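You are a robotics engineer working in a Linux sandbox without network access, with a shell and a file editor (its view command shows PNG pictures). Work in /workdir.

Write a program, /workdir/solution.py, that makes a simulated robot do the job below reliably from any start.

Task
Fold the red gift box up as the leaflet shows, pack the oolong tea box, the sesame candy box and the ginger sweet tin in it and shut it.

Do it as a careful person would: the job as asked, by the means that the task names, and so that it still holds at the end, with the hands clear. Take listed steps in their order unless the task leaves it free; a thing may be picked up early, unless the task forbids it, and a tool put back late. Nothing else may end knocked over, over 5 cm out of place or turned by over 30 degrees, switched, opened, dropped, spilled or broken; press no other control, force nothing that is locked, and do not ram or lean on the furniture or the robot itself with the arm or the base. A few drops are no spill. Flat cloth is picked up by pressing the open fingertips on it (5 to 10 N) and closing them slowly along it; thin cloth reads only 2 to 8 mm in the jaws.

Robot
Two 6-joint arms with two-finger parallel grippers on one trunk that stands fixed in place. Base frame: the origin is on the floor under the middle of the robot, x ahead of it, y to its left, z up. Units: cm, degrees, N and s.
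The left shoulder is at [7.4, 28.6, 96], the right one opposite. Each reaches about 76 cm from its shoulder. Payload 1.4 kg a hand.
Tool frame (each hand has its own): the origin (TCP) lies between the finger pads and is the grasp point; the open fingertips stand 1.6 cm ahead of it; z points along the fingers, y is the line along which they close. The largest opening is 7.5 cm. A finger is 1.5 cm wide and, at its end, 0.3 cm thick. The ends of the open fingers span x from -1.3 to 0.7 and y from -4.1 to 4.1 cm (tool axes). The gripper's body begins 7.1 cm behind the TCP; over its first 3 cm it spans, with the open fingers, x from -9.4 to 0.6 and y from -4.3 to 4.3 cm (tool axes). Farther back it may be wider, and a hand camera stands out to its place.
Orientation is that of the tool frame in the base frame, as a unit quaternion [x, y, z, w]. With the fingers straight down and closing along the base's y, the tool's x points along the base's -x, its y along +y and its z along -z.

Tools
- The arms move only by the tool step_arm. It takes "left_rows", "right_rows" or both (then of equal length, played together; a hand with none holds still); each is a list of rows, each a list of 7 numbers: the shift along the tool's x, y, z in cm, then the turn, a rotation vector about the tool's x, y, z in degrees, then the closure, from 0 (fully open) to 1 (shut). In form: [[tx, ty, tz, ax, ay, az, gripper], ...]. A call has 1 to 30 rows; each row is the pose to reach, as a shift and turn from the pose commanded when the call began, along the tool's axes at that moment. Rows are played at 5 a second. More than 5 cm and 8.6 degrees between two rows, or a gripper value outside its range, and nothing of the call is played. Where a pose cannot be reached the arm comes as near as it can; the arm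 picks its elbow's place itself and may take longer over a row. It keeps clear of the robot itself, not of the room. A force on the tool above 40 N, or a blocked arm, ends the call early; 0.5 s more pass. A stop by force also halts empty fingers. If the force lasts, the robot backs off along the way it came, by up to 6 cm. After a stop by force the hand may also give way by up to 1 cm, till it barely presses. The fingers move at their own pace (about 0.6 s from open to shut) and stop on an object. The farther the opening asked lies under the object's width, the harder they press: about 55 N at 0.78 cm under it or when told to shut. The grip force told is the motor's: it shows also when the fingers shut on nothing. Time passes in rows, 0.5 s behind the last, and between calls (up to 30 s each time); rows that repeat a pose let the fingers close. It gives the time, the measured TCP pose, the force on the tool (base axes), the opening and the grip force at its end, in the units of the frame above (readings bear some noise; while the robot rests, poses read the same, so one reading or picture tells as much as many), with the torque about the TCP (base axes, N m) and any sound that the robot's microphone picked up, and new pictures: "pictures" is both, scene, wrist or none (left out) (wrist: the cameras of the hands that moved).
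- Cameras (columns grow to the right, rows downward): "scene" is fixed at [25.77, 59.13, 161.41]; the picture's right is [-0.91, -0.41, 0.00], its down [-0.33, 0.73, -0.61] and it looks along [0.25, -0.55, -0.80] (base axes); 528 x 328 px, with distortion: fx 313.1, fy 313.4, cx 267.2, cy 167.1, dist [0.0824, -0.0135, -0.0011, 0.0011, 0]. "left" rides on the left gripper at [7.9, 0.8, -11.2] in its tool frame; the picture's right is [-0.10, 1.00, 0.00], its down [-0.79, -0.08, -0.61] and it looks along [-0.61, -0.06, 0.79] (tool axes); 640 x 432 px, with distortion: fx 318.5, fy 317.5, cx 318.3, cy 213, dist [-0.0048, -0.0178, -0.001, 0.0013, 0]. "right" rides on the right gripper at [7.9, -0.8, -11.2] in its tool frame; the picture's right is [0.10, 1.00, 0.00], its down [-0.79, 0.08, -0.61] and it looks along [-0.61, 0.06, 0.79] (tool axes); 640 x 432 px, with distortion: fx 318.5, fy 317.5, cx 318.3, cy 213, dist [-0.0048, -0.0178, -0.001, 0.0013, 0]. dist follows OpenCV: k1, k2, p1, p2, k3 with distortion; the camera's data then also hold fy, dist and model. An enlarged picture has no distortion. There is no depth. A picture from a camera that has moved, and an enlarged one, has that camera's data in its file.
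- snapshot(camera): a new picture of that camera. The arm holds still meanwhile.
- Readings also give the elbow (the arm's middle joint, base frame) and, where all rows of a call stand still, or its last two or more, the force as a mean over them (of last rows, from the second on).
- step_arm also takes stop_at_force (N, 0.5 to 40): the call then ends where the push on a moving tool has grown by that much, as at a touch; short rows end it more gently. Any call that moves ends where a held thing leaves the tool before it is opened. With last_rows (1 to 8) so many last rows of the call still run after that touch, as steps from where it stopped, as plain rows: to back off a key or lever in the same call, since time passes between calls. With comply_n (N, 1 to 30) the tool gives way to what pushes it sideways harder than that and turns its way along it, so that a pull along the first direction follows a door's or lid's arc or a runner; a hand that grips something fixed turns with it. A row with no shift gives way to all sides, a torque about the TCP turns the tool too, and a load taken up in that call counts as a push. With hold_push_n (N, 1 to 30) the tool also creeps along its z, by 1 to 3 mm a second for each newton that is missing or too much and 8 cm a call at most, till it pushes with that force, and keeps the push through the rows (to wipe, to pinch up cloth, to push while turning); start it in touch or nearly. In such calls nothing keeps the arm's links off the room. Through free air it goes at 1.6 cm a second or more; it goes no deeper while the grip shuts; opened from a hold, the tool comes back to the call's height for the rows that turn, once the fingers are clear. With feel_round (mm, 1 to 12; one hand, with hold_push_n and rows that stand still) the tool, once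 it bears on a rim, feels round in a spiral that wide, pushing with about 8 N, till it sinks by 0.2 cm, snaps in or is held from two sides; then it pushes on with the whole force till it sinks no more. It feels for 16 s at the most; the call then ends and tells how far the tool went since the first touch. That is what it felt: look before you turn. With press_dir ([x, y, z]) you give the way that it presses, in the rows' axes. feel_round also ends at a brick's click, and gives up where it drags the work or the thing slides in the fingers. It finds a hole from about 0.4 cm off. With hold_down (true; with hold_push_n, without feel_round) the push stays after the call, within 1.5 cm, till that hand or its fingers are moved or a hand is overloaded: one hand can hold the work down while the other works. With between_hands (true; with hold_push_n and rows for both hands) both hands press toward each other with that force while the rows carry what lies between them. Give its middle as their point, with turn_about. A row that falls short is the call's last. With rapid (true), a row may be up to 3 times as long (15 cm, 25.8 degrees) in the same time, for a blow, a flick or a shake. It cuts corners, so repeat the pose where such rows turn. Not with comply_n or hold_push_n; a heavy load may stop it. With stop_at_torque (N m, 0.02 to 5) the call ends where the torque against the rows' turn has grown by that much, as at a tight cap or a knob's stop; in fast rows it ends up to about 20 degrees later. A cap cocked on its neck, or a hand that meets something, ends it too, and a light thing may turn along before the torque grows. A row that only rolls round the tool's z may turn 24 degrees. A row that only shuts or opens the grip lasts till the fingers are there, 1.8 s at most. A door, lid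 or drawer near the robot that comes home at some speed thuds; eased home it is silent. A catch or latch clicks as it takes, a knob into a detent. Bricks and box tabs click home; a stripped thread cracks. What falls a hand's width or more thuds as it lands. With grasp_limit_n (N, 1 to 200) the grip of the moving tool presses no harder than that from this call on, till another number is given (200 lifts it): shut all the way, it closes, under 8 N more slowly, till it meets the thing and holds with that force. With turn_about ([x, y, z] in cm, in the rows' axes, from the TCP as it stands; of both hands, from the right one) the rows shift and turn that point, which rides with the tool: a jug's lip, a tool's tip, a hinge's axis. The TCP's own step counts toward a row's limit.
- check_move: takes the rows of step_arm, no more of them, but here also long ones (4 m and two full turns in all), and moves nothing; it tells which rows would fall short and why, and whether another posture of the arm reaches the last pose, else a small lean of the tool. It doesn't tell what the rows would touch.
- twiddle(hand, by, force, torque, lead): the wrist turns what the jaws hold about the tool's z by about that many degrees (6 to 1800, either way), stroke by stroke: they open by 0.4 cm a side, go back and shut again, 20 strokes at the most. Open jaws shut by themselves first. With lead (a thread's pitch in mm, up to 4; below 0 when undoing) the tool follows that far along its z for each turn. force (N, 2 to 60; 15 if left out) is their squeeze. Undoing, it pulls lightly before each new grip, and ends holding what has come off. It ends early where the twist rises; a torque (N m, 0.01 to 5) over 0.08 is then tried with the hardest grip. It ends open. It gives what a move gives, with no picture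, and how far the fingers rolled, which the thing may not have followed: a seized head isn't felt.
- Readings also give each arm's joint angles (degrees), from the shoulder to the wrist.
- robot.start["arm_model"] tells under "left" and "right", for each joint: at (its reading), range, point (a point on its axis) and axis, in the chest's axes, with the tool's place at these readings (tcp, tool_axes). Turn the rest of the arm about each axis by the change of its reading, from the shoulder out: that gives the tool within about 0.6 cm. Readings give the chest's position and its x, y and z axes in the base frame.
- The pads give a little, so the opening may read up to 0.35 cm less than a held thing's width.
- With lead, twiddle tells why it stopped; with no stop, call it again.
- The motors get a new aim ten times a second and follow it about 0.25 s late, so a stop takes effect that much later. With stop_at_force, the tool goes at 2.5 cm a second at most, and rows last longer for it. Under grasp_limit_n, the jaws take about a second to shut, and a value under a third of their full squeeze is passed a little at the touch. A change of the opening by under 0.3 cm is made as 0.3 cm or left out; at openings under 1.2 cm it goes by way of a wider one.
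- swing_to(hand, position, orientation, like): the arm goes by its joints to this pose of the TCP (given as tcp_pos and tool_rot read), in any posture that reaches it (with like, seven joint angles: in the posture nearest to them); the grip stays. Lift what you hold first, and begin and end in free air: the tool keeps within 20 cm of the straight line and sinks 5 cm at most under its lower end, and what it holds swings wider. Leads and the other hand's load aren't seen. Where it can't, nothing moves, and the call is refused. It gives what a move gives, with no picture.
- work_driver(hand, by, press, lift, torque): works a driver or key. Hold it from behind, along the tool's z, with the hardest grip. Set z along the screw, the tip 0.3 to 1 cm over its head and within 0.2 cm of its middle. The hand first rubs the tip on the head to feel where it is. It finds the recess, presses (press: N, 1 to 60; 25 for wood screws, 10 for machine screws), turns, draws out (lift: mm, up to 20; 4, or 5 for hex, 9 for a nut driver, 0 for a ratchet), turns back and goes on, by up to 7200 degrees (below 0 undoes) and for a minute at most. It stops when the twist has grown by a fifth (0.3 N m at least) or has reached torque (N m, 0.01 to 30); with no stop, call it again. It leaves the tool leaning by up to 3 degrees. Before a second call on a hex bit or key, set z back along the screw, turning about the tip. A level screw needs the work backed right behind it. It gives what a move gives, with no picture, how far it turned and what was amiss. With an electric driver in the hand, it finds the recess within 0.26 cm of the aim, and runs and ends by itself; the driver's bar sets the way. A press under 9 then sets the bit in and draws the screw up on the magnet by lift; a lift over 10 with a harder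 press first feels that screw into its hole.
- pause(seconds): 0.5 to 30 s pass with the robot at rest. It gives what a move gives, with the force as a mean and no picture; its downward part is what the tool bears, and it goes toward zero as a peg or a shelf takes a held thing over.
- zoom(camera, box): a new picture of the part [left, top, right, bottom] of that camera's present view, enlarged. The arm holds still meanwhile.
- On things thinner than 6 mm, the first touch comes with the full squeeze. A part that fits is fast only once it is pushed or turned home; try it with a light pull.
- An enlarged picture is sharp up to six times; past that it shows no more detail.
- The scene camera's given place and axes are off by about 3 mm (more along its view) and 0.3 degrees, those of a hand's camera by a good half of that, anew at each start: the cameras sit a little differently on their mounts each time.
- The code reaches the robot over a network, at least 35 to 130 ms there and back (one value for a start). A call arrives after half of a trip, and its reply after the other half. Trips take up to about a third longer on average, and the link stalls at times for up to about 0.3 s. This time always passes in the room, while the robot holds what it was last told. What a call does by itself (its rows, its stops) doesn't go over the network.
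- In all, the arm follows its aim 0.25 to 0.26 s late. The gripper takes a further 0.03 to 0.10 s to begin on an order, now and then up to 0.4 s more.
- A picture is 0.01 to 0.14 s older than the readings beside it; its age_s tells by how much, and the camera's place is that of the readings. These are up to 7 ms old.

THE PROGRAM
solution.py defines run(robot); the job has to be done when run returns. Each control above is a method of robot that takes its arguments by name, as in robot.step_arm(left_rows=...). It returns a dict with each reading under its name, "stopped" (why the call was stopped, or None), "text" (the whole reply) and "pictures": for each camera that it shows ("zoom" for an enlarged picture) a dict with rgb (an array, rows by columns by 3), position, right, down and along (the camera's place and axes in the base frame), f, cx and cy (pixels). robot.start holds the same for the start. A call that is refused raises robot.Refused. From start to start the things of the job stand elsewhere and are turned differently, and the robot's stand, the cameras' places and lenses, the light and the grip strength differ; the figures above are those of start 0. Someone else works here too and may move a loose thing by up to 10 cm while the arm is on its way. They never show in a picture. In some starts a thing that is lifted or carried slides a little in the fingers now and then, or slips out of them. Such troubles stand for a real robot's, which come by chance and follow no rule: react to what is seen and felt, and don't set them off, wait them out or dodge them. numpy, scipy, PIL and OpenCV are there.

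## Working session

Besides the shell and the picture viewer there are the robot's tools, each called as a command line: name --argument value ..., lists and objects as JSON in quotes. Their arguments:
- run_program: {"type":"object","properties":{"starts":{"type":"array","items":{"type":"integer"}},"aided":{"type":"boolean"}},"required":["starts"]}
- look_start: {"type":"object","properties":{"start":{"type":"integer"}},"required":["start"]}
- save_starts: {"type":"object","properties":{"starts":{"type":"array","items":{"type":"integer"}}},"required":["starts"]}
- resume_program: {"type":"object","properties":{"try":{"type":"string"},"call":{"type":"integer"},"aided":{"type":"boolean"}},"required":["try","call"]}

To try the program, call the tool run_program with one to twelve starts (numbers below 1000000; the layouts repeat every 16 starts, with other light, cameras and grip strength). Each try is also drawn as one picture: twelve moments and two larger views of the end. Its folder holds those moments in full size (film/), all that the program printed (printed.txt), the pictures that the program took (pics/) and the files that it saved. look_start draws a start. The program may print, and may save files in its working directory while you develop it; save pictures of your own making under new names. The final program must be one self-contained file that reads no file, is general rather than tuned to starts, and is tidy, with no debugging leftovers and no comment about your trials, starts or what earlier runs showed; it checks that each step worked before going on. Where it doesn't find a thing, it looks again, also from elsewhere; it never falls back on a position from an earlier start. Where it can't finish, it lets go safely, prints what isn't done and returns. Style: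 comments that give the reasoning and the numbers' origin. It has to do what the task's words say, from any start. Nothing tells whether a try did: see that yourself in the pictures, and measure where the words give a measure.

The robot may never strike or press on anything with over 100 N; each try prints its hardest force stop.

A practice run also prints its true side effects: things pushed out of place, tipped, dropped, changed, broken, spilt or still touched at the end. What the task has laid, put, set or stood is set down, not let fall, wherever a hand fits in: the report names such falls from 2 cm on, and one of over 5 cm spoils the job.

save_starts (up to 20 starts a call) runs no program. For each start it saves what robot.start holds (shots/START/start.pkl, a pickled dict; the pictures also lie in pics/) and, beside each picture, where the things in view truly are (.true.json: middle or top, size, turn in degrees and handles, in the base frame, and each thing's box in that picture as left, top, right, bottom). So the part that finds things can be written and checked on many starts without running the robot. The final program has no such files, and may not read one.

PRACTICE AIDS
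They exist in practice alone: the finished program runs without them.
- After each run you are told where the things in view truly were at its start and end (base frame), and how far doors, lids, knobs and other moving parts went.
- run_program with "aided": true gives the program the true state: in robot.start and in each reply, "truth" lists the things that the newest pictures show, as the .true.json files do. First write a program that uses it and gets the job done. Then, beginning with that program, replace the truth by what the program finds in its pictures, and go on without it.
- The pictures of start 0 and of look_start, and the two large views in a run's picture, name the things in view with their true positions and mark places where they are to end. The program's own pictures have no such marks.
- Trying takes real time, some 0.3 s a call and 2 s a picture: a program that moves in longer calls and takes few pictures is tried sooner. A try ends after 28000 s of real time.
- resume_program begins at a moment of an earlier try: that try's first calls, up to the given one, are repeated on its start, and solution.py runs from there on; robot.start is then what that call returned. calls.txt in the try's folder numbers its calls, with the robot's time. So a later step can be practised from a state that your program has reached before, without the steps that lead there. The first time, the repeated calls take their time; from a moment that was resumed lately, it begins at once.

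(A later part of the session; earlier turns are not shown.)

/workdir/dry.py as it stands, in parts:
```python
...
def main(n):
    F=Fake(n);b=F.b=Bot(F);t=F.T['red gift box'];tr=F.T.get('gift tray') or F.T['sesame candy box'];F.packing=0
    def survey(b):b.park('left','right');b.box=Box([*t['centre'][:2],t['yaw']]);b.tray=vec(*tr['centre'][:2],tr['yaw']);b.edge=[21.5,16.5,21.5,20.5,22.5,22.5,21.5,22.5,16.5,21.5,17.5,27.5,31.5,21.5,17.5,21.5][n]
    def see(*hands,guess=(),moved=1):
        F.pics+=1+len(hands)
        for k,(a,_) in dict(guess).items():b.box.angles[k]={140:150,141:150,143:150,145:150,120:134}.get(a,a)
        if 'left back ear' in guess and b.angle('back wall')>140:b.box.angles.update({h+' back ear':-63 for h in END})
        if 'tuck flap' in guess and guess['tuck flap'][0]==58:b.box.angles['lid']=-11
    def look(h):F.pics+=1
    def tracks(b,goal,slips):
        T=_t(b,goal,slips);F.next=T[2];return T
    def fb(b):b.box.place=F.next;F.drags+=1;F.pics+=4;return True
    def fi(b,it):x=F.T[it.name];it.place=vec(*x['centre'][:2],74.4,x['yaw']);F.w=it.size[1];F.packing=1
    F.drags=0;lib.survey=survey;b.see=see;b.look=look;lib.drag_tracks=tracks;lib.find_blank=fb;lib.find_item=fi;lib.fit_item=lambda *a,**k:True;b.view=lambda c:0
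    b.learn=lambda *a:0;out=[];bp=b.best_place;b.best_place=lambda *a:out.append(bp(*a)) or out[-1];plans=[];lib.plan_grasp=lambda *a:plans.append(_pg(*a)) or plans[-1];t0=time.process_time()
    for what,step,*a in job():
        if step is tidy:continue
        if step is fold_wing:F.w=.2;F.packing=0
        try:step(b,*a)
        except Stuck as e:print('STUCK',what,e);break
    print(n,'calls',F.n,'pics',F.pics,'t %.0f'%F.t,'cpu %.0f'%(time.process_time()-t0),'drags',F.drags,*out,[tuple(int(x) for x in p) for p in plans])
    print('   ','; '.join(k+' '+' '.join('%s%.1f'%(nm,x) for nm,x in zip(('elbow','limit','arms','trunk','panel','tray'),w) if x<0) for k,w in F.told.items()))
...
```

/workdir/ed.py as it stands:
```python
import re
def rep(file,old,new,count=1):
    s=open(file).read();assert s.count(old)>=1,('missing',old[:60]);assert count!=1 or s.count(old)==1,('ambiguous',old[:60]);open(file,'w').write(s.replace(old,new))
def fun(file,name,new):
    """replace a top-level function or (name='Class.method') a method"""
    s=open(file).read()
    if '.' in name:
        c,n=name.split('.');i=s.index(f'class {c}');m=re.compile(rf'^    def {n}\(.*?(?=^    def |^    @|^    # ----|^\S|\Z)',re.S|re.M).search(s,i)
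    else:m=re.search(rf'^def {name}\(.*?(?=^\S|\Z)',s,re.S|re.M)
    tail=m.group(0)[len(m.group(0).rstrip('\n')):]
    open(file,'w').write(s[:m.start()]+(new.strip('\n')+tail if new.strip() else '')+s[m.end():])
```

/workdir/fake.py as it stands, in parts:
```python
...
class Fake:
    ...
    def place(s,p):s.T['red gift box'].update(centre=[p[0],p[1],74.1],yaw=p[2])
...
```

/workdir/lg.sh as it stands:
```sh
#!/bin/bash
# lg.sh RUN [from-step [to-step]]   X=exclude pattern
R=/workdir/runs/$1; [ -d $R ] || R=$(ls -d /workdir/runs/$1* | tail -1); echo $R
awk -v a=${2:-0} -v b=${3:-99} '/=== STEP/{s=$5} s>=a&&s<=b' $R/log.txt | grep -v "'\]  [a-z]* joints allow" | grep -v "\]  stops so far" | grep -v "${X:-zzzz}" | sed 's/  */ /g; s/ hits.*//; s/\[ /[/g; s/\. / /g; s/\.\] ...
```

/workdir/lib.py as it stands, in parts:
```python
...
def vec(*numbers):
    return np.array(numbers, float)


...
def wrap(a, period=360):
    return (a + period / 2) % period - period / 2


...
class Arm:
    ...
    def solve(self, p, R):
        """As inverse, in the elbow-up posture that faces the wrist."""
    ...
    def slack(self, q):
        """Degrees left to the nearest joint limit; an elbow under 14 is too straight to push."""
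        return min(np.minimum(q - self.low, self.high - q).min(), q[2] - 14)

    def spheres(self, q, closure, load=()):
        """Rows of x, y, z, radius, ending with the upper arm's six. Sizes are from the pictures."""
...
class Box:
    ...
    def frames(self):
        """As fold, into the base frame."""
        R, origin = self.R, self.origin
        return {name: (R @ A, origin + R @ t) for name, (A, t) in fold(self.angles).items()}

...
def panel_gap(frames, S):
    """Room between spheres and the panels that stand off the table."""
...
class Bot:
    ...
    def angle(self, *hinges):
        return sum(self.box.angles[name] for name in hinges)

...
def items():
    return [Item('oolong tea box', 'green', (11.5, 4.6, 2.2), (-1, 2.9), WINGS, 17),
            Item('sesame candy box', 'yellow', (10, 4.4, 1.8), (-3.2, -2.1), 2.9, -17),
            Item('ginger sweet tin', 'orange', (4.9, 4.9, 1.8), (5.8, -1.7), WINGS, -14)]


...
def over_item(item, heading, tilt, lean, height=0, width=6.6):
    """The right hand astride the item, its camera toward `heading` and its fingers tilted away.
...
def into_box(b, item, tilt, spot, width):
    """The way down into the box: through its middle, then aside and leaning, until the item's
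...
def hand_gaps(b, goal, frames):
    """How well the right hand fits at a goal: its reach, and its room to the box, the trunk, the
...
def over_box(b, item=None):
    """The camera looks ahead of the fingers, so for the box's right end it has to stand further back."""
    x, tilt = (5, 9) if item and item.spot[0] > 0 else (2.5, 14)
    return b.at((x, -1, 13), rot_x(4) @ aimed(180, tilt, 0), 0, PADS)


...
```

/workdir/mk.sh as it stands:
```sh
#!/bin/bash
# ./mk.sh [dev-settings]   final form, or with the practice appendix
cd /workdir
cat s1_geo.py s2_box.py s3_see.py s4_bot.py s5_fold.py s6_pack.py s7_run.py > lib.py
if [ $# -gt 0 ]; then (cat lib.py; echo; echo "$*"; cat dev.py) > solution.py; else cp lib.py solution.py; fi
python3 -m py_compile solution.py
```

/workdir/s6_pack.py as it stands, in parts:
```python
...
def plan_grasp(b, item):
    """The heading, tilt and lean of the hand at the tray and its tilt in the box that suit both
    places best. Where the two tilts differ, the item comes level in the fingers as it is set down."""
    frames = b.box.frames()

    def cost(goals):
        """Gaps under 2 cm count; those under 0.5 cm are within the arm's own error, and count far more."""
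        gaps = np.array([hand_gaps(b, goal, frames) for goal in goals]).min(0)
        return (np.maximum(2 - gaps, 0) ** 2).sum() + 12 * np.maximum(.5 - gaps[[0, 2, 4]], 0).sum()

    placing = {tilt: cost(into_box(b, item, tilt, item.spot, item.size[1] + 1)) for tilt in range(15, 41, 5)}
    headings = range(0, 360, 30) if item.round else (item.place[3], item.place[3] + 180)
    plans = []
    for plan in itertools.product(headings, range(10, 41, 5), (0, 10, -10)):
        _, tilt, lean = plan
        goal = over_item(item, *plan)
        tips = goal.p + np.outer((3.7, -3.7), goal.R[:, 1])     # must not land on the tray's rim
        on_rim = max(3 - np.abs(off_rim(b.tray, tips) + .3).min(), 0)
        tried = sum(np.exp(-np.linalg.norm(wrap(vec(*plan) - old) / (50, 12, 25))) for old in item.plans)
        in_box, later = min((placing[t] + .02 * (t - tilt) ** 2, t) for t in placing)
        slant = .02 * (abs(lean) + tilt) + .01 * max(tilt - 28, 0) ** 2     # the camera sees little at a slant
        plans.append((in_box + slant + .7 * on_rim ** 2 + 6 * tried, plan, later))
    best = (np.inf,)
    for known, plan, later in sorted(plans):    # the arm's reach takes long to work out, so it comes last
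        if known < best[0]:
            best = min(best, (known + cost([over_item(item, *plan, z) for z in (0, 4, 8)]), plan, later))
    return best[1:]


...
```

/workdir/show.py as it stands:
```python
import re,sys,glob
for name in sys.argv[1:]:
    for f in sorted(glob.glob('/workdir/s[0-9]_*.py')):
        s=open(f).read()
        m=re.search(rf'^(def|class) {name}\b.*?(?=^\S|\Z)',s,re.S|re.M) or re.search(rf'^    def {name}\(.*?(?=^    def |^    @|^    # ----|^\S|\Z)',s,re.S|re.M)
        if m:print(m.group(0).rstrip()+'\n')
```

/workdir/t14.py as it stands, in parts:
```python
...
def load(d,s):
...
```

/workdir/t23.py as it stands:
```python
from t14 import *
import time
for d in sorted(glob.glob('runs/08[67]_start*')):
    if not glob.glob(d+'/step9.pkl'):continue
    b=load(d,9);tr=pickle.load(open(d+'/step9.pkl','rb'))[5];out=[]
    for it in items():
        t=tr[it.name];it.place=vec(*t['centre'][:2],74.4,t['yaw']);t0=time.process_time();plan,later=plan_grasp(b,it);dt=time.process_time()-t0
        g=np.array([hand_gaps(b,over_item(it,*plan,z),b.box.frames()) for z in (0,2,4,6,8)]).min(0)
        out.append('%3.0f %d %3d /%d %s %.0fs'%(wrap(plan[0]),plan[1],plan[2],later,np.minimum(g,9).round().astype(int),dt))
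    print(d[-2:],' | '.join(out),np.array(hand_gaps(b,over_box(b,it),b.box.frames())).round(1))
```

```bash
cd /workdir; cat > t24.py <<'EOF'
from t14 import *
for d,k in (('087_start90',1),('087_start88',2),('087_start91',0),('087_start92',1),('086_start85',1)):
    d='runs/'+d;b=load(d,9);tr=pickle.load(open(d+'/step9.pkl','rb'))[5];it=items()[k];t=tr[it.name];it.place=vec(*t['centre'][:2],74.4,t['yaw']);F=b.box.frames()
    print(d,it.name,it.place,b.tray,b.edge,'lid',b.angle('lid'),b.angle('tuck flap'))
    for tilt in range(15,41,5):
        print('  box',tilt,np.array([hand_gaps(b,g,F)[1] for g in into_box(b,it,tilt,it.spot,it.size[1]+1)]),end=' ')
        for h in ((it.place[3],it.place[3]+180) if not it.round else (-150,-90,-30)):
            print('|',int(wrap(h)),np.minimum(np.array([hand_gaps(b,over_item(it,h,tilt,0,z),F) for z in (0,4,8)]).min(0),9)[[0,2,4]],end='')
        print()
EOF
python3 t24.py; python3 show.py panel_gap
```

```text
runs/087_start90 sesame candy box [ 33.1 -26.5  74.4   5. ] [ 33. -26.   4.] 17.5 lid -7.343540396425753 64.53194305012605
  box 15 [ 0.9  0.1 -1.3 -2.5 -2.1] | 5 [-82.    0.4   9. ]| -175 [6.8 1.9 9. ]
  box 20 [ 0.1 -0.3 -1.7 -1.9 -2.7] | 5 [-82.4   0.7   9. ]| -175 [5.8 1.1 9. ]
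  box 25 [-0.  -0.3 -1.6 -2.2 -2.5] | 5 [-82.9   1.5   9. ]| -175 [ 4.8 -0.6  9. ]
  box 30 [-0.  -0.3 -1.4 -2.6 -2.3] | 5 [-83.4   3.    9. ]| -175 [ 3.8 -0.3  9. ]
  box 35 [ 0.1 -0.2 -1.5 -2.2 -2.3] | 5 [-83.8   4.4   9. ]| -175 [2.7 0.6 9. ]
  box 40 [ 0.2 -0.2 -1.8 -2.  -2.4] | 5 [-84.4   5.8   9. ]| -175 [ 1.7 -0.   9. ]
runs/087_start88 ginger sweet tin [ 31.6 -19.6  74.4 104. ] [ 39. -17. 104.] 17.5 lid -14.581128842690324 58.10030228949984
  box 15 [ 2.4  2.3  0.  -1.6 -0.3] | -150 [7.  2.2 9. ]| -90 [7.9 2.7 9. ]| -30 [-24.2   1.1   9. ]
  box 20 [ 2.3  2.3  0.3 -1.6 -0.7] | -150 [6.  1.1 9. ]| -90 [7.6 2.6 9. ]| -30 [-28.1   0.4   9. ]
  box 25 [ 2.2  2.4  0.4 -1.3 -0.9] | -150 [ 4.9 -0.6  9. ]| -90 [7.1 2.6 9. ]| -30 [-32.2   1.4   9. ]
  box 30 [ 2.1  2.7  0.5 -1.1 -1.1] | -150 [ 3.9 -0.3  9. ]| -90 [6.3 2.7 9. ]| -30 [-36.2   2.4   9. ]
  box 35 [ 2.1  2.8  0.7 -0.9 -1. ] | -150 [2.9 0.6 9. ]| -90 [5.5 2.9 9. ]| -30 [-40.4   2.6   9. ]
  box 40 [ 2.1  2.7  1.  -0.5 -0.8] | -150 [ 1.9 -0.   9. ]| -90 [4.7 3.1 9. ]| -30 [-44.6   3.5   9. ]
runs/087_start91 oolong tea box [ 63.7 -29.4  74.4  87. ] [ 56. -29.  84.] 26.5 lid -13.228072980702706 60.9804163951865
  box 15 [2.1 2.3 1.2 0.3 0.3] | 87 [-14.4   9.    9. ]| -93 [-12.5   9.    2.9]
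  box 20 [1.7 2.3 1.2 0.3 0.2] | 87 [-14.9   9.    9. ]| -93 [-12.5   9.    2.2]
  box 25 [1.7 2.3 1.2 0.3 0.2] | 87 [-17.6   9.    9. ]| -93 [-14.9   9.    1.5]
  box 30 [1.6 2.4 1.2 0.2 0.2] | 87 [-19.8   9.    9. ]| -93 [-17.8   9.    0.8]
  box 35 [1.6 2.4 1.2 0.2 0.1] | 87 [-20.9   9.    9. ]| -93 [-19.    9.    0.2]
  box 40 [1.7 2.3 1.2 0.1 0. ] | 87 [-25.2   9.    9. ]| -93 [-19.7   9.   -0.3]
runs/087_start92 sesame candy box [ 62.3 -24.   74.4  14. ] [ 62. -24.  16.] 32.5 lid -11.297937144014915 59.95433881921599
  box 15 [ 2.7  1.3 -2.  -2.5 -0.8] | 14 [-83.6   9.    9. ]| -166 [-1.7  9.   9. ]
  box 20 [ 1.7  1.4 -1.8 -2.2 -1.8] | 14 [-86.2   9.    9. ]| -166 [4.8 9.  9. ]
  box 25 [ 1.4  1.2 -1.5 -2.3 -2.7] | 14 [-89.2   9.    9. ]| -166 [8.2 9.  9. ]
  box 30 [ 1.3  1.2 -1.4 -2.2 -2.5] | 14 [-94.7   9.    9. ]| -166 [9. 9. 9.]
  box 35 [ 1.3  1.1 -1.6 -2.4 -2.5] | 14 [-93.8   9.    9. ]| -166 [9. 9. 9.]
  box 40 [ 1.3  1.  -1.8 -2.7 -2.7] | 14 [-97.6   9.    9. ]| -166 [9. 9. 9.]
runs/086_start85 sesame candy box [ 39.8 -28.9  74.4   5. ] [ 40. -30.   4.] 21.5 lid -14.446836034461896 59.82946872826387
  box 15 [ 3.   2.3  0.2 -1.5 -0.2] | 5 [-81.6   7.    9. ]| -175 [9.  5.5 9. ]
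  box 20 [ 2.5  2.2  0.1 -1.6 -1. ] | 5 [-82.1   8.5   9. ]| -175 [8.6 3.5 9. ]
  box 25 [ 2.3  2.1  0.2 -1.7 -1.2] | 5 [-82.5   9.    9. ]| -175 [7.5 1.5 9. ]
  box 30 [ 2.2  2.   0.3 -1.5 -1.3] | 5 [-82.8   9.    9. ]| -175 [6.5 1.5 9. ]
  box 35 [ 2.2  1.9  0.4 -1.3 -1.3] | 5 [-86.2   9.    9. ]| -175 [5.4 1.9 9. ]
  box 40 [ 2.2  1.9  0.4 -1.1 -1.1] | 5 [-114.4    9.     8.8]| -175 [ 4.3 -0.   9. ]
def panel_gap(frames, S):
    """Room between spheres and the panels that stand off the table."""
    least = 9.
    for name, (R, t) in frames.items():
        if abs(R[2, 2]) > .995 and t[2] < TABLE + .5:
            continue
        corners = OUTLINE[name]
        local = (S[:, :3] - t) @ R
        edges = np.roll(corners, -1, 0) - corners
        D = local[:, None, :2] - corners
        along = np.clip((D * edges).sum(2) / (edges * edges).sum(1), 0, 1)
        beside = np.linalg.norm(D - along[..., None] * edges, axis=2).min(1)
        beside[(edges[:, 0] * D[..., 1] >= edges[:, 1] * D[..., 0]).all(1)] = 0
        least = min(least, (np.hypot(beside, local[:, 2]) - HALF_CARD - S[:, 3]).min())
    return least
```

```bash
cd /workdir; cat > t24.py <<'EOF'
from t14 import *
for d,k in (('087_start90',1),('086_start81',1),('087_start92',1),('086_start85',1)):
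    d='runs/'+d;b=load(d,9);it=items()[k];F=b.box.frames()
    print(d,{k:int(v) for k,v in b.box.angles.items()},b.box.place)
    for g in [over_box(b,items()[2]),over_box(b)]+into_box(b,it,25,it.spot,5.4):
        q=b.arm['right'].solve(g.p,g.R)[0];S=b.arm['right'].spheres(q,g.closure)
        L=sorted((panel_gap({n:F[n]},S[i:i+1]),n,i) for n in F for i in range(len(S)))
        print('   ',[(round(a,1),n,i,S[i,3]) for a,n,i in L[:3]])
EOF
python3 t24.py; python3 show.py spheres
```

```text
runs/087_start90 {'front wall': 90, 'back wall': 90, 'lid': -7, 'tuck flap': 64, 'left back ear': 90, 'left front ear': 89, 'left outer wall': 90, 'left wall top': 89, 'left inner wall': 89, 'left lid wing': 0, 'right back ear': 89, 'right front ear': 89, 'right outer wall': 90, 'right wall top': 89, 'right inner wall': 89, 'right lid wing': 0} [  39.9   11.9 -121.6]
    [(np.float64(-1.1), 'tuck flap', 18, np.float64(1.1)), (np.float64(0.1), 'tuck flap', 20, np.float64(1.5)), (np.float64(0.4), 'tuck flap', 23, np.float64(1.5))]
    [(np.float64(-0.9), 'tuck flap', 18, np.float64(1.1)), (np.float64(-0.1), 'tuck flap', 20, np.float64(1.5)), (np.float64(0.0), 'tuck flap', 17, np.float64(1.1))]
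    [(np.float64(-0.5), 'tuck flap', 18, np.float64(1.1)), (np.float64(-0.1), 'tuck flap', 20, np.float64(1.5)), (np.float64(0.5), 'tuck flap', 17, np.float64(1.1))]
    [(np.float64(-0.8), 'tuck flap', 30, np.float64(3.0)), (np.float64(0.0), 'tuck flap', 31, np.float64(3.0)), (np.float64(0.8), 'tuck flap', 29, np.float64(3.0))]
    [(np.float64(-2.1), 'tuck flap', 31, np.float64(3.0)), (np.float64(-1.2), 'tuck flap', 32, np.float64(3.0)), (np.float64(-0.9), 'tuck flap', 37, np.float64(3.1))]
    [(np.float64(-2.7), 'tuck flap', 32, np.float64(3.0)), (np.float64(-2.1), 'tuck flap', 37, np.float64(3.1)), (np.float64(-1.5), 'tuck flap', 31, np.float64(3.0))]
    [(np.float64(-3.0), 'tuck flap', 38, np.float64(3.1)), (np.float64(-2.6), 'tuck flap', 37, np.float64(3.1)), (np.float64(-1.8), 'tuck flap', 32, np.float64(3.0))]
runs/086_start81 {'front wall': 90, 'back wall': 90, 'lid': -6, 'tuck flap': 66, 'left back ear': 89, 'left front ear': 89, 'left outer wall': 90, 'left wall top': 89, 'left inner wall': 89, 'left lid wing': 0, 'right back ear': 90, 'right front ear': 90, 'right outer wall': 90, 'right wall top': 89, 'right inner wall': 89, 'right lid wing': 0} [  42.6   11.2 -123.1]
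    [(np.float64(-1.0), 'tuck flap', 18, np.float64(1.1)), (np.float64(-0.4), 'tuck flap', 20, np.float64(1.5)), (np.float64(-0.1), 'tuck flap', 23, np.float64(1.5))]
    [(np.float64(-0.5), 'tuck flap', 18, np.float64(1.1)), (np.float64(-0.5), 'tuck flap', 20, np.float64(1.5)), (np.float64(-0.3), 'tuck flap', 17, np.float64(1.1))]
    [(np.float64(-0.8), 'tuck flap', 18, np.float64(1.1)), (np.float64(-0.5), 'tuck flap', 20, np.float64(1.5)), (np.float64(0.1), 'tuck flap', 17, np.float64(1.1))]
    [(np.float64(-1.3), 'tuck flap', 30, np.float64(3.0)), (np.float64(-0.0), 'tuck flap', 31, np.float64(3.0)), (np.float64(0.3), 'tuck flap', 29, np.float64(3.0))]
    [(np.float64(-2.6), 'tuck flap', 31, np.float64(3.0)), (np.float64(-1.1), 'tuck flap', 32, np.float64(3.0)), (np.float64(-0.6), 'tuck flap', 37, np.float64(3.1))]
    [(np.float64(-2.3), 'tuck flap', 32, np.float64(3.0)), (np.float64(-1.8), 'tuck flap', 31, np.float64(3.0)), (np.float64(-1.7), 'tuck flap', 37, np.float64(3.1))]
    [(np.float64(-2.9), 'tuck flap', 37, np.float64(3.1)), (np.float64(-2.6), 'tuck flap', 38, np.float64(3.1)), (np.float64(-2.1), 'tuck flap', 32, np.float64(3.0))]
runs/087_start92 {'front wall': 90, 'back wall': 90, 'lid': -11, 'tuck flap': 59, 'left back ear': 89, 'left front ear': 90, 'left outer wall': 90, 'left wall top': 89, 'left inner wall': 89, 'left lid wing': 0, 'right back ear': 87, 'right front ear': 89, 'right outer wall': 90, 'right wall top': 89, 'right inner wall': 89, 'right lid wing': 0} [ 39.8  12.1 -98.7]
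    [(np.float64(0.2), 'tuck flap', 18, np.float64(1.1)), (np.float64(1.6), 'tuck flap', 20, np.float64(1.5)), (np.float64(1.6), 'tuck flap', 17, np.float64(1.1))]
    [(np.float64(-0.1), 'tuck flap', 18, np.float64(1.1)), (np.float64(1.2), 'tuck flap', 17, np.float64(1.1)), (np.float64(1.4), 'tuck flap', 20, np.float64(1.5))]
    [(np.float64(0.9), 'tuck flap', 18, np.float64(1.1)), (np.float64(1.4), 'tuck flap', 20, np.float64(1.5)), (np.float64(1.8), 'tuck flap', 17, np.float64(1.1))]
    [(np.float64(0.7), 'tuck flap', 30, np.float64(3.0)), (np.float64(0.8), 'tuck flap', 31, np.float64(3.0)), (np.float64(1.1), 'tuck flap', 37, np.float64(3.1))]
    [(np.float64(-2.0), 'tuck flap', 37, np.float64(3.1)), (np.float64(-0.8), 'tuck flap', 32, np.float64(3.0)), (np.float64(-0.7), 'tuck flap', 38, np.float64(3.1))]
    [(np.float64(-2.8), 'tuck flap', 37, np.float64(3.1)), (np.float64(-2.2), 'tuck flap', 32, np.float64(3.0)), (np.float64(-1.6), 'tuck flap', 38, np.float64(3.1))]
    [(np.float64(-3.2), 'tuck flap', 38, np.float64(3.1)), (np.float64(-2.1), 'tuck flap', 37, np.float64(3.1)), (np.float64(-0.9), 'lid', 38, np.float64(3.1))]
runs/086_start85 {'front wall': 90, 'back wall': 90, 'lid': -14, 'tuck flap': 59, 'left back ear': 90, 'left front ear': 90, 'left outer wall': 90, 'left wall top': 89, 'left inner wall': 89, 'left lid wing': 0, 'right back ear': 89, 'right front ear': 89, 'right outer wall': 90, 'right wall top': 89, 'right inner wall': 89, 'right lid wing': 0} [  40.4   12.1 -122.7]
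    [(np.float64(1.0), 'tuck flap', 18, np.float64(1.1)), (np.float64(2.3), 'tuck flap', 17, np.float64(1.1)), (np.float64(2.4), 'tuck flap', 19, np.float64(1.1))]
    [(np.float64(0.8), 'tuck flap', 18, np.float64(1.1)), (np.float64(1.9), 'tuck flap', 17, np.float64(1.1)), (np.float64(2.4), 'tuck flap', 20, np.float64(1.5))]
    [(np.float64(1.8), 'tuck flap', 18, np.float64(1.1)), (np.float64(2.3), 'tuck flap', 20, np.float64(1.5)), (np.float64(2.6), 'tuck flap', 17, np.float64(1.1))]
    [(np.float64(1.6), 'tuck flap', 30, np.float64(3.0)), (np.float64(1.6), 'tuck flap', 31, np.float64(3.0)), (np.float64(2.6), 'front wall', 0, np.float64(0.45))]
    [(np.float64(-0.3), 'tuck flap', 37, np.float64(3.1)), (np.float64(-0.1), 'tuck flap', 32, np.float64(3.0)), (np.float64(0.1), 'tuck flap', 38, np.float64(3.1))]
    [(np.float64(-2.2), 'tuck flap', 38, np.float64(3.1)), (np.float64(-2.1), 'tuck flap', 37, np.float64(3.1)), (np.float64(-1.5), 'tuck flap', 32, np.float64(3.0))]
    [(np.float64(-1.7), 'tuck flap', 38, np.float64(3.1)), (np.float64(-0.8), 'tuck flap', 39, np.float64(3.2)), (np.float64(-0.8), 'tuck flap', 37, np.float64(3.1))]
    def spheres(self, q, closure, load=()):
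        """Rows of x, y, z, radius, ending with the upper arm's six. Sizes are from the pictures."""
        p, R, points, axes = self.chain(q)
        half = JAWS / 2 * (1 - closure)
        a_finger = [(.1, .2, 1.2, .45), (-.2, .4, 0, .8), (0, .7, -1.8, 1), (-2, .5, -1.8, 1),
                    (0, 1.1, -4, 1.2), (-2.5, 1, -4, 1.2), (-5.3, 1, -4.2, 1.2),
                    (-8.2, 1, -4.9, 1.1), (-8.2, 1, -7, 1.1), (0, 1, -6, 1.1)]
        hand = [(x, k * (half + y), z, r) for k in (1, -1) for x, y, z, r in a_finger]
        hand += [(x, y, -6.8, 1.5) for x in (-8, -4.2, -.3) for y in (-2.8, 0, 2.8)]    # palm
        hand += [(-4.4, 0, z, 3) for z in (-10, -13, -16, -18.5)]                       # motors
        hand += [(x, -END[self.hand] * x / 10, -12.4, r)                                # camera
                 for x, r in ((8, 1.8), (5, .7), (3, .7), (1, .7))]
        hand = np.array(hand + list(load))
        wrist = p + R @ self.WRIST
        out = axes[4] * np.sign((points[4] - wrist) @ axes[4])
        up = np.cross(axes[3], points[3] - points[2])
        up *= np.sign(up[2]) / np.linalg.norm(up)
        links = [[*wrist + out * k, 3.1] for k in (5.5, 7.8)]
        links += [[*points[3] + axes[3] * k, 3.2] for k in (-1.5, 1.5)]
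        links += [[*points[2] + (points[3] - points[2]) * t + 4 * (1 - t) * up, 3.3]
                  for t in np.linspace(0, .85, 7)]
        links += [[*points[1] + (points[2] - points[1]) * t, 3.5] for t in np.linspace(.3, 1, 6)]
        return np.r_[np.c_[hand[:, :3] @ R.T + p, hand[:, 3]], links]
```

```bash
cd /workdir; cat > e3.py <<'EOF'
from ed import *
rep('s6_pack.py','''    frames = b.box.frames()

    def cost(goals):
        """Gaps under''','''    frames = b.box.frames()
    walls = {name: frame for name, frame in frames.items() if 'wall' in name}       # the lid gives way

    def cost(goals, panels):
        """Gaps under''')
rep('s6_pack.py','''        gaps = np.array([hand_gaps(b, goal, frames) for goal in goals]).min(0)
        return (np.maximum(2 - gaps, 0) ** 2).sum() + 12''','''        gaps = np.array([hand_gaps(b, goal, panels) for goal in goals]).min(0)
        return (np.maximum(2 - gaps, 0) ** 2).sum() + 12''')
rep('s6_pack.py','''    placing = {tilt: cost(into_box(b, item, tilt, item.spot, item.size[1] + 1)) for tilt in range(15, 41, 5)}
''','''    placing = {tilt: cost(into_box(b, item, tilt, item.spot, item.size[1] + 1), walls) for tilt in range(15, 41, 5)}
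''')
rep('s6_pack.py','cost([over_item(item, *plan, z) for z in (0, 4, 8)]), plan','cost([over_item(item, *plan, z) for z in (0, 4, 8)], frames), plan')
EOF
python3 e3.py; ./mk.sh; time python3 t23.py;  cat > t24.py <<'EOF'
from t14 import *
for d in ('087_start90','087_start92','086_start85'):
  d='runs/'+d;b=load(d,9);F={k:v for k,v in b.box.frames().items() if 'wall' in k}
  for it in items():
    print(d,it.name,[np.array([hand_gaps(b,g,F) for g in into_box(b,it,tilt,it.spot,it.size[1]+1)]).min(0)[:2] for tilt in range(10,41,5)])
EOF
python3 t24.py
```

```text
76 -166 20  10 /20 [3 9 9 4 9] 0s | -166 30   0 /30 [9 9 9 4 9] 0s | -90 15  10 /15 [5 9 9 4 9] 0s [ 3.7  3.3 16.  16.3 33.7]
78 102 20  10 /20 [4 9 1 4 9] 0s | 102 25   0 /25 [3 9 6 5 9] 0s | -180 15   0 /15 [9 9 8 5 9] 0s [ 3.   3.  13.5 16.3 27.6]
79 -150 20 -10 /20 [9 9 9 4 9] 0s | -150 25   0 /25 [9 9 9 5 9] 0s | -60 15   0 /15 [3 2 9 5 9] 0s [ 3.4  2.  13.5 16.3 29.1]
80 125 20 -10 /20 [9 8 9 4 9] 0s | 125 25   0 /25 [9 9 9 5 9] 0s | -150 15   0 /15 [9 9 9 5 7] 0s [ 3.1  1.5 13.9 16.3 28.9]
81 -162 25  10 /25 [9 9 9 4 9] 0s | -162 25   0 /25 [9 7 9 5 9] 0s | -120 15 -10 /15 [8 1 9 4 9] 1s [ 2.5 -0.5 16.8 16.3 23.9]
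83 -78 20  10 /20 [6 9 9 4 9] 0s | -78 25   0 /25 [5 5 9 5 9] 0s | -180 15   0 /15 [9 2 7 5 9] 0s [ 3.6 -0.  13.2 16.3 29.2]
85 -175 20  10 /20 [9 9 4 4 8] 0s | -175 25   0 /25 [8 9 2 5 9] 0s | -90 15   0 /15 [7 9 9 5 9] 0s [ 3.1  1.5 13.8 16.3 28.9]
87 133 20 -10 /20 [9 7 9 4 9] 0s | 133 25   0 /25 [9 9 5 5 9] 0s | -150 15   0 /15 [7 9 3 5 9] 0s [ 3.5  2.2 13.3 16.3 29.7]
88 -76 20  10 /20 [5 7 9 4 9] 0s | -76 25   0 /25 [4 7 9 5 9] 0s | -150 15   0 /15 [7 8 1 5 9] 0s [ 3.5  1.7 12.9 16.3 27.1]
89 -132 20  10 /20 [9 9 9 4 9] 0s | -132 25   0 /25 [9 5 8 5 9] 0s | 150 15   0 /15 [9 2 3 5 9] 0s [ 3.7  1.6 13.2 16.3 29.2]
90 -175 15 -10 /20 [8 9 1 4 6] 0s | -175 20   0 /25 [6 9 0 5 9] 1s | -90 15   0 /15 [9 8 4 5 9] 0s [ 3.5 -0.6 13.2 16.3 27. ]
91 -93 10  10 /20 [-2  9  9  4  4] 2s |  87 25 -10 /25 [3 9 9 4 9] 0s | -180 15   0 /15 [9 9 9 5 9] 0s [ 3.5  1.  12.8 16.3 32.2]
92 -166 20  10 /20 [3 9 9 4 9] 0s | -166 30   0 /30 [9 9 9 4 9] 0s | -90 15  10 /15 [5 9 9 4 9] 0s [ 3.9  0.7 14.5 16.3 34.4]
93 -95 20 -10 /20 [8 5 9 4 9] 0s | -95 25   0 /25 [9 5 9 5 9] 0s | 150 15   0 /15 [8 4 9 5 9] 0s [ 3.5  2.1 13.3 16.3 29.1]
94 102 20  10 /20 [4 9 1 4 9] 1s | 102 25   0 /25 [3 9 6 5 9] 0s | -180 15   0 /15 [9 9 8 5 9] 0s [ 3.5  0.7 13.2 16.3 27. ]
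95 -150 20  10 /20 [9 9 9 4 9] 0s | -150 25   0 /25 [9 9 9 5 9] 0s | -60 15   0 /15 [3 2 9 5 9] 0s [ 3.3  2.1 13.6 16.3 29. ]
96 125 20  10 /20 [3 8 9 4 9] 0s | 125 25   0 /25 [9 9 9 5 9] 0s | -120 15   0 /15 [9 9 9 5 5] 0s [ 3.5  1.8 13.5 16.3 29.1]
97 -169 20  10 /20 [9 9 9 4 9] 0s | -169 25   0 /25 [9 7 9 5 9] 0s | -90 15 -10 /15 [3 2 9 4 9] 0s [ 3.5  2.6 13.1 16.3 27. ]
98 -164 20 -10 /20 [9 9 6 4 9] 0s | -164 25   0 /25 [9 9 7 5 9] 0s | 120 15   0 /15 [9 9 9 5 6] 0s [ 2.9  1.1 14.  16.3 28.8]
runs/087_start90 oolong tea box [array([-9.1,  0.3]), array([-1.9,  0.3]), array([4.6, 0.2]), array([8.1, 0.2]), array([10.4,  0.2]), array([12.5,  0.1]), array([13.5,  0. ])]
runs/087_start90 sesame candy box [array([-21.3,   0.4]), array([-11.8,   0.7]), array([-1.7,  1.1]), array([4.8, 1.1]), array([8.3, 0.6]), array([10.7, -0.3]), array([12.4, -0.3])]
runs/087_start90 ginger sweet tin [array([4.9, 1.2]), array([7. , 1.1]), array([8.9, 0.8]), array([10.7,  0.2]), array([12.5, -0.3]), array([13.9, -0.6]), array([12.9, -0.8])]
runs/087_start92 oolong tea box [array([-4.9,  0.3]), array([-0.9,  0.3]), array([5.6, 0.2]), array([7.9, 0.2]), array([9.9, 0.2]), array([11.7,  0.1]), array([13.5,  0. ])]
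runs/087_start92 sesame candy box [array([-23. ,  -0.4]), array([-17. ,  -0.6]), array([-11.4,  -0. ]), array([-1.2,  1. ]), array([5.5, 0.6]), array([ 8.4, -0.3]), array([10.6, -0.3])]
runs/087_start92 ginger sweet tin [array([3.6, 1.1]), array([5.7, 1.1]), array([7.6, 0.8]), array([9.3, 0.2]), array([11. , -0.3]), array([11.3, -0.6]), array([10.7, -0.8])]
runs/086_start85 oolong tea box [array([-10.5,   0.4]), array([-3.3,  0.3]), array([3.6, 0.2]), array([7.6, 0.2]), array([10.2,  0.2]), array([12.2,  0.1]), array([13.4,  0. ])]
runs/086_start85 sesame candy box [array([-20.1,   0.4]), array([-12.1,   0.7]), array([-2.4,  1.1]), array([3.9, 1.1]), array([7.7, 0.6]), array([10.3, -0.3]), array([12.3, -0.3])]
runs/086_start85 ginger sweet tin [array([4.7, 1.2]), array([6.8, 1.1]), array([8.7, 0.8]), array([10.6,  0.2]), array([12.4, -0.3]), array([14. , -0.6]), array([13.1, -0.8])]
real	0m22.502s
user	0m22.633s
sys	0m0.060s
```

```bash
cd /workdir; python3 show.py slack solve; N=40 W=200 X="zzzz" ./lg.sh 087_start91 9 10 | head -50
```

```text
    def slack(self, q):
        """Degrees left to the nearest joint limit; an elbow under 14 is too straight to push."""
        return min(np.minimum(q - self.low, self.high - q).min(), q[2] - 14)

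    def solve(self, p, R):
        """As inverse, in the elbow-up posture that faces the wrist."""
        x, y, _ = p + R @ self.WRIST - self.points[0]
        heading = np.degrees(np.arctan2(y, x)) * self.axes[0][2]
        tried = []
        for roll in (0, 80, -80):
            tried.append(self.inverse(p, R, vec(heading, 30, 80, 50, 90, roll), 25))
            if tried[-1][1] < .03:
                break
        return min(tried, key=lambda t: t[1])

/workdir/runs/087_start91
711  === STEP 9 pack oolong tea box real 1946
716  ! pick:2427 ['r'] stopped in row 14 (right hand): the arm was blocked; the commanded pose is now the measured one the right forearm leant on something, up to 11 N | stopped in row 14 (right hand)
716  go pick:2427 r tip [43.1 48.3 22.3] goal [25.1 42.2 8.3] F [0.5 0.5 0.4] w 6.55 g 0
717  go pack:2528 r tip [43.3 48.3 22.8] goal [43.4 48.2 22.7] F [0.6 -4.8 -0.6] w 6.55 g 0
718  go pack:2528 r tip [43.3 48.3 22.3] goal [43.4 48.2 22.7] F [-0.2 1.9 0.1] w 7.45 g 0
719  go pack:2528 r tip [47 47.2 29.6] goal [47.3 46.9 29.7] F [0.7 4.4 2.1] w 7.45 g 0
720  go pick:2427 r tip [26.3 42.1 8.6] goal [25.1 42.2 8.3] F [1.8 -4.9 -0.1] w 6.55 g 0
721  item shift:2422 oolong True [63 -32 75.2 90 ] moved [-1 -3 0.8 0 ] ([63.7, -29.4, 75.5], 87.0, 0)
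722  go pick:2433 r tip [26.3 42.9 5.1] goal [26 43.5 4.9] F [0.6 -4.3 0.7] w 6.55 g 0
723  item shift:2422 oolong True [63 -34.6 75.2 94.4] moved [0 -2.6 -0 4.4] ([63.7, -29.4, 75.5], 87.0, 0)
724  go pick:2433 r tip [28.7 43 3.8] goal [28.2 44.9 4.9] F [-0 1 -0.5] w 6.55 g 0
725  item shift:2422 oolong True [63.2 -29 73.9 87.4] moved [0.2 5.6 -1.2 -7 ] ([63.7, -29.4, 75.5], 87.0, 0)
728  go pick:2427 r tip [26.3 42.1 7.9] goal [25.1 42.2 8.3] F [-0.3 1 0.1] w 6.55 g 0
729  item shift:2422 oolong True [63.3 -29.3 74.4 86.8] moved [-0.7 -0.3 -0 -3.2] ([63.7, -29.4, 75.5], 87.0, 0)
730  go pick:2433 r tip [23.8 42.4 4.1] goal [23.6 42.3 4.1] F [1.4 -1.4 0.5] w 6.55 g 0
731  item shift:2422 oolong True [63.3 -29.3 74.3 88.3] moved [0 0.1 -0 1.5] ([63.7, -29.4, 75.5], 87.0, 0)
732  go pick:2441 r tip [23.3 42.3 3.9] goal [23.4 42.2 3.7] F [-0.5 1 0.2] w 6.55 g 0
733  go pick:2441 r tip [22.6 41.7 1.7] goal [22.5 41.7 1.9] F [-1 4 0.8] w 6.55 g 0
734  go pick:2441 r tip [22.6 41.7 1.6] goal [22.5 41.7 0.9] F [1.1 -2.6 1.4] w 6.55 g 0
735  go pick:2443 r tip [22.5 41.8 1.5] goal [22.5 41.7 0.9] F [2.1 -2.5 3.6] w 4.80 g 7
736  go pick:2451 r tip [24.4 41.9 4.1] goal [24.4 42.8 5.9] F [-0.5 -0.7 0.1] w 4.80 g 7
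739  go set_down:2467 r tip [-1.3 -0.9 11.6] goal [-1.9 -1.1 11.2] F [-1.8 -0.4 0.6] w 4.80 g 7
741  see set_down:2467 [39.7 12 -121.5] err [-0 -0.1 -0.4]
742  item set_down:2471 oolong True [39.2 13.1 84.7 -124.4] moved [-0 -0.2 -0.3 -2.9] ([39.0, 13.5, 85.5], 59.0, 6)
743  go set_down:2480 r tip [-1.3 0.5 7.9] goal [-1.3 0.6 7.7] F [0.6 0.4 0.1] w 4.80 g 7
744  go set_down:2480 r tip [-1.3 2 5.1] goal [-1.4 1.8 5.2] F [-3.8 0.4 -0.2] w 4.80 g 6
745  go set_down:2480 r tip [-1.2 3 3.8] goal [-1.4 3.1 3.9] F [5.1 0.9 1.1] w 4.80 g 7
746  go set_down:2480 r tip [-1.3 3.1 1.8] goal [-1.4 3.1 1.8] F [1 0.4 -0.6] w 4.80 g 6
747  go let_item_go:2458 r tip [-1.4 3.1 1.8] goal [-1.6 3.1 1.8] F [1.8 -0.2 -0.1] w 4.80 g 6
748  go let_item_go:2458 r tip [-1.5 3.2 1.8] goal [-1.6 3.1 1.8] F [5.7 0.3 -0.1] w 4.80 g 7
749  go let_item_go:2460 r tip [-1.9 3.2 2 ] goal [-1.6 3.1 1.8] F [0.6 -0.1 0.4] w 5.69 g 0
750  go let_item_go:2461 r tip [-1.8 -0.6 10.7] goal [-1.6 -0.8 11.7] F [0 0.1 -1.2] w 5.69 g 0
752  go look_in:2494 r tip [2 -1.3 12.7] goal [1.8 -1.1 12.1] F [-1 0.2 1 ] w 7.49 g 0
754  see look_in:2494 [39.8 12.1 -121.4] err [0 -0 -0.2]
756  item lies_in_box:2507 oolong True [42.5 10.4 74.3 -123.6] moved [-0.3 -1.1 0 -2.2] ([42.9, 11.6, 75.4], 58.0, 0)
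756  === STEP 10 pack sesame candy box real 2026
760  go find_item:2404 r tip [36.5 19.1 24.6] goal [36.2 19 24.1] F [-0.7 1.6 1.2] w 7.49 g 0
763  go pick:2427 r tip [24.2 32.4 8.9] goal [23.4 32.1 8.6] F [1 -0.8 -0.4] w 6.59 g 0
764  item shift:2422 sesame True [56.1 -30.2 74.4 88.3] moved [1.1 -1.2 -0 -1.7] ([56.2, -29.0, 75.3], 87.0, 0)
765  go pick:2433 r tip [26.5 35.5 4.3] goal [26.8 35.6 4.2] F [1.2 -1.2 0.4] w 6.59 g 0
```

```bash
cd /workdir; cat > t24.py <<'EOF'
from t14 import *
d='runs/087_start91';b=load(d,9);it=items()[0];it.place=vec(63.7,-29.4,74.4,87);a=b.arm['right'];print(a.low,a.high)
for h in (87,-93):
  for lean in (0,10,-10,20,-20):
    print(h,lean,end=': ')
    for tilt in (5,10,20,30):
        r=[a.solve(g.p,g.R) for g in (over_item(it,h,tilt,lean,z) for z in (0,4,8))]
        print(tilt,np.array([a.slack(q) for q,m in r]),'%.1f'%max(m for q,m in r),end=' | ')
    print()
EOF
python3 t24.py; grep -n "^73[0-5] " runs/087_start91/calls.txt | cut -c1-400
```

```text
[-148.  -88.    2.  -88.    2. -118.] [173. 118. 175.  88. 178. 118.]
87 0: 5 [-3.3 12.3 11.3] 3.8 | 10 [17.3 12.4 11.2] 4.0 | 20 [18.  11.8 11.7] 4.3 | 30 [ -4.1 -12.   13. ] 4.9 | 
87 10: 5 [11.8 11.1 12.3] 6.5 | 10 [ 11.8  11.1 -12. ] 6.9 | 20 [ 11.6  11.  -11.7] 7.2 | 30 [11.4 11.1 -9. ] 7.8 | 
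87 -10: 5 [10.9 -0.2 12.3] 1.2 | 10 [ 8.8 -0.2 14.1] 1.5 | 20 [ -0.2   9.3 -12. ] 2.2 | 30 [ 9.7 13.  12.2] 2.4 | 
87 20: 5 [12.8 -9.  -9. ] 9.6 | 10 [11.1 12.8 -9. ] 9.8 | 20 [11.  -9.  -8.4] 10.2 | 30 [10.9 -9.  -9.4] 10.5 | 
87 -20: 5 [27.2 25.4 23. ] 0.0 | 10 [25.5 23.7 21.2] 0.0 | 20 [21.8 19.9 17.3] 0.0 | 30 [17.5 15.3 12.5] 0.0 | 
-93 0: 5 [-3.8 12.6 11.4] 3.9 | 10 [14.4 12.6 11.3] 3.8 | 20 [21.8 12.4 11.8] 3.7 | 30 [ -3.6 -12.   10.9] 4.0 | 
-93 10: 5 [-0.2 -0.2  9.4] 0.9 | 10 [ 8.6 -0.2  9.1] 0.9 | 20 [12.6 -0.2 -9.9] 1.1 | 30 [ 6.4 -0.3 13. ] 1.6 | 
-93 -10: 5 [12.  12.3 12.2] 6.4 | 10 [ 12.   11.3 -12. ] 6.5 | 20 [ 12.   11.2 -11. ] 6.6 | 30 [11.9 11.1 -9. ] 6.8 | 
-93 20: 5 [34.7 33.  30.6] 0.0 | 10 [33.2 31.4 29. ] 0.0 | 20 [29.9 28.  25.5] 0.0 | 30 [26.4 24.3 21.5] 0.0 | 
-93 -20: 5 [-9. -9. -9.] 9.5 | 10 [-12.   13.2  11.7] 9.4 | 20 [11.3 10.8 -9. ] 9.5 | 30 [11.2 10.7 -7.9] 9.5 | 
730:730 1221.8 s step_arm
731:731 1222.0 s snapshot
732:732 1222.9 s step_arm
733:733 1223.9 s step_arm
734:734 1224.8 s step_arm
735:735 1227.0 s step_arm
```

```bash
cd /workdir; cat > e3.py <<'EOF'
from ed import *
rep('s6_pack.py','range(10, 41, 5), (0, 10, -10)):','range(10, 41, 5), (0, 10, -10, 15, -15)):')
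rep('s6_pack.py','''        slant = .02 * (abs(lean) + tilt) + .01 * max(tilt - 28, 0) ** 2     # the camera sees little at a slant
''','''        # Much tilt spoils the camera's view, and with much lean one finger stands on the tray.
        slant = .02 * (abs(lean) + tilt) + .01 * max(tilt - 28, 0) ** 2 + 5 * (abs(lean) > 10)
''')
rep('dry.py',"if step is tidy:continue","if step is check_packing:continue")
rep('dry.py',"[tuple(int(x) for x in p) for p in plans]","[tuple(int(x) for x in (*p[0],p[1])) for p in plans]")
EOF
python3 e3.py; ./mk.sh; python3 t23.py | grep -E " -?15 /| -?15 +/" | head; time python3 dry.py 3 10
```

```text
91 -93 20  15 /20 [4 9 9 4 2] 2s |  87 25 -10 /25 [3 9 9 4 9] 0s | -180 15   0 /15 [9 9 9 5 9] 0s [ 3.5  1.  12.8 16.3 32.2]
STUCK pack the oolong tea box the oolong tea box is nowhere to be seen
3 calls 373 pics 105 t 847 cpu 12 drags 1 [44. 17.  0.] [ 41.5  26.  -89. ] [ 42.8  12.  -89. ] [  41.   12. -122.] []
    drag:1308lr trunk-0.2; set_backstop:1646r tray-1.5; bend_lid_back:1690r tray-0.6; __init__:1338l trunk-0.0; __init__:1339l trunk-0.0; carry:1372l trunk-0.1; roll_side:2052r trunk-0.2; twist_tuck:2170l limit-2.0
STUCK pack the oolong tea box the oolong tea box is nowhere to be seen
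10 calls 392 pics 113 t 867 cpu 11 drags 3 [45. 13.  0.] [ 42.5  22.  -89. ] [ 42.8  12.  -89. ] [  41.   12. -122.] []
    __init__:1338l trunk-0.2; __init__:1339l trunk-0.2; carry:1372l trunk-0.1; twist_tuck:2170l limit-2.0
real	0m23.636s
user	0m23.695s
sys	0m0.059s
```

```bash
cd /workdir; sed -i 's/F.w=it.size\[1\];F.packing=1$/F.w=it.size[1];F.packing=1;return True/' dry.py; time python3 dry.py 3 10; python3 -m pyflakes lib.py 2>&1 | head
```

```text
3 calls 524 pics 145 t 1197 cpu 24 drags 1 [44. 17.  0.] [ 41.5  26.  -89. ] [ 42.8  12.  -89. ] [  41.   12. -122.] [ 42.5  12.  -91. ] [ 42.5  12.  -91. ] [ 41.  11. -92.] [(282, 20, 10, 20), (282, 25, 0, 25), (180, 15, 0, 15)]
    drag:1308lr trunk-0.2; set_backstop:1646r tray-1.5; bend_lid_back:1690r tray-0.6; __init__:1338l trunk-0.0; __init__:1339l trunk-0.0; carry:1372l trunk-0.1; roll_side:2052r trunk-0.2; twist_tuck:2170l limit-2.0
10 calls 547 pics 153 t 1232 cpu 23 drags 3 [45. 13.  0.] [ 42.5  22.  -89. ] [ 42.8  12.  -89. ] [  41.   12. -122.] [ 42.5  12.  -91. ] [ 42.5  12.  -91. ] [ 41.  11. -92.] [(185, 15, 10, 20), (185, 20, 0, 25), (270, 15, 0, 15)]
    __init__:1338l trunk-0.2; __init__:1339l trunk-0.2; carry:1372l trunk-0.1; twist_tuck:2170l limit-2.0; pick:2477r trunk-0.4; pick:2485r trunk-0.8; pick:2496r trunk-0.6
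python3.13: No module named pyflakes
real	0m47.952s
user	0m47.662s
sys	0m0.140s
```

```bash
cd /workdir; ./mk.sh "MODE='vision';FILM=0;WATCH='tuck|lid'"; cp lib.py old/lib_088.py
```

```text
(no output)
```

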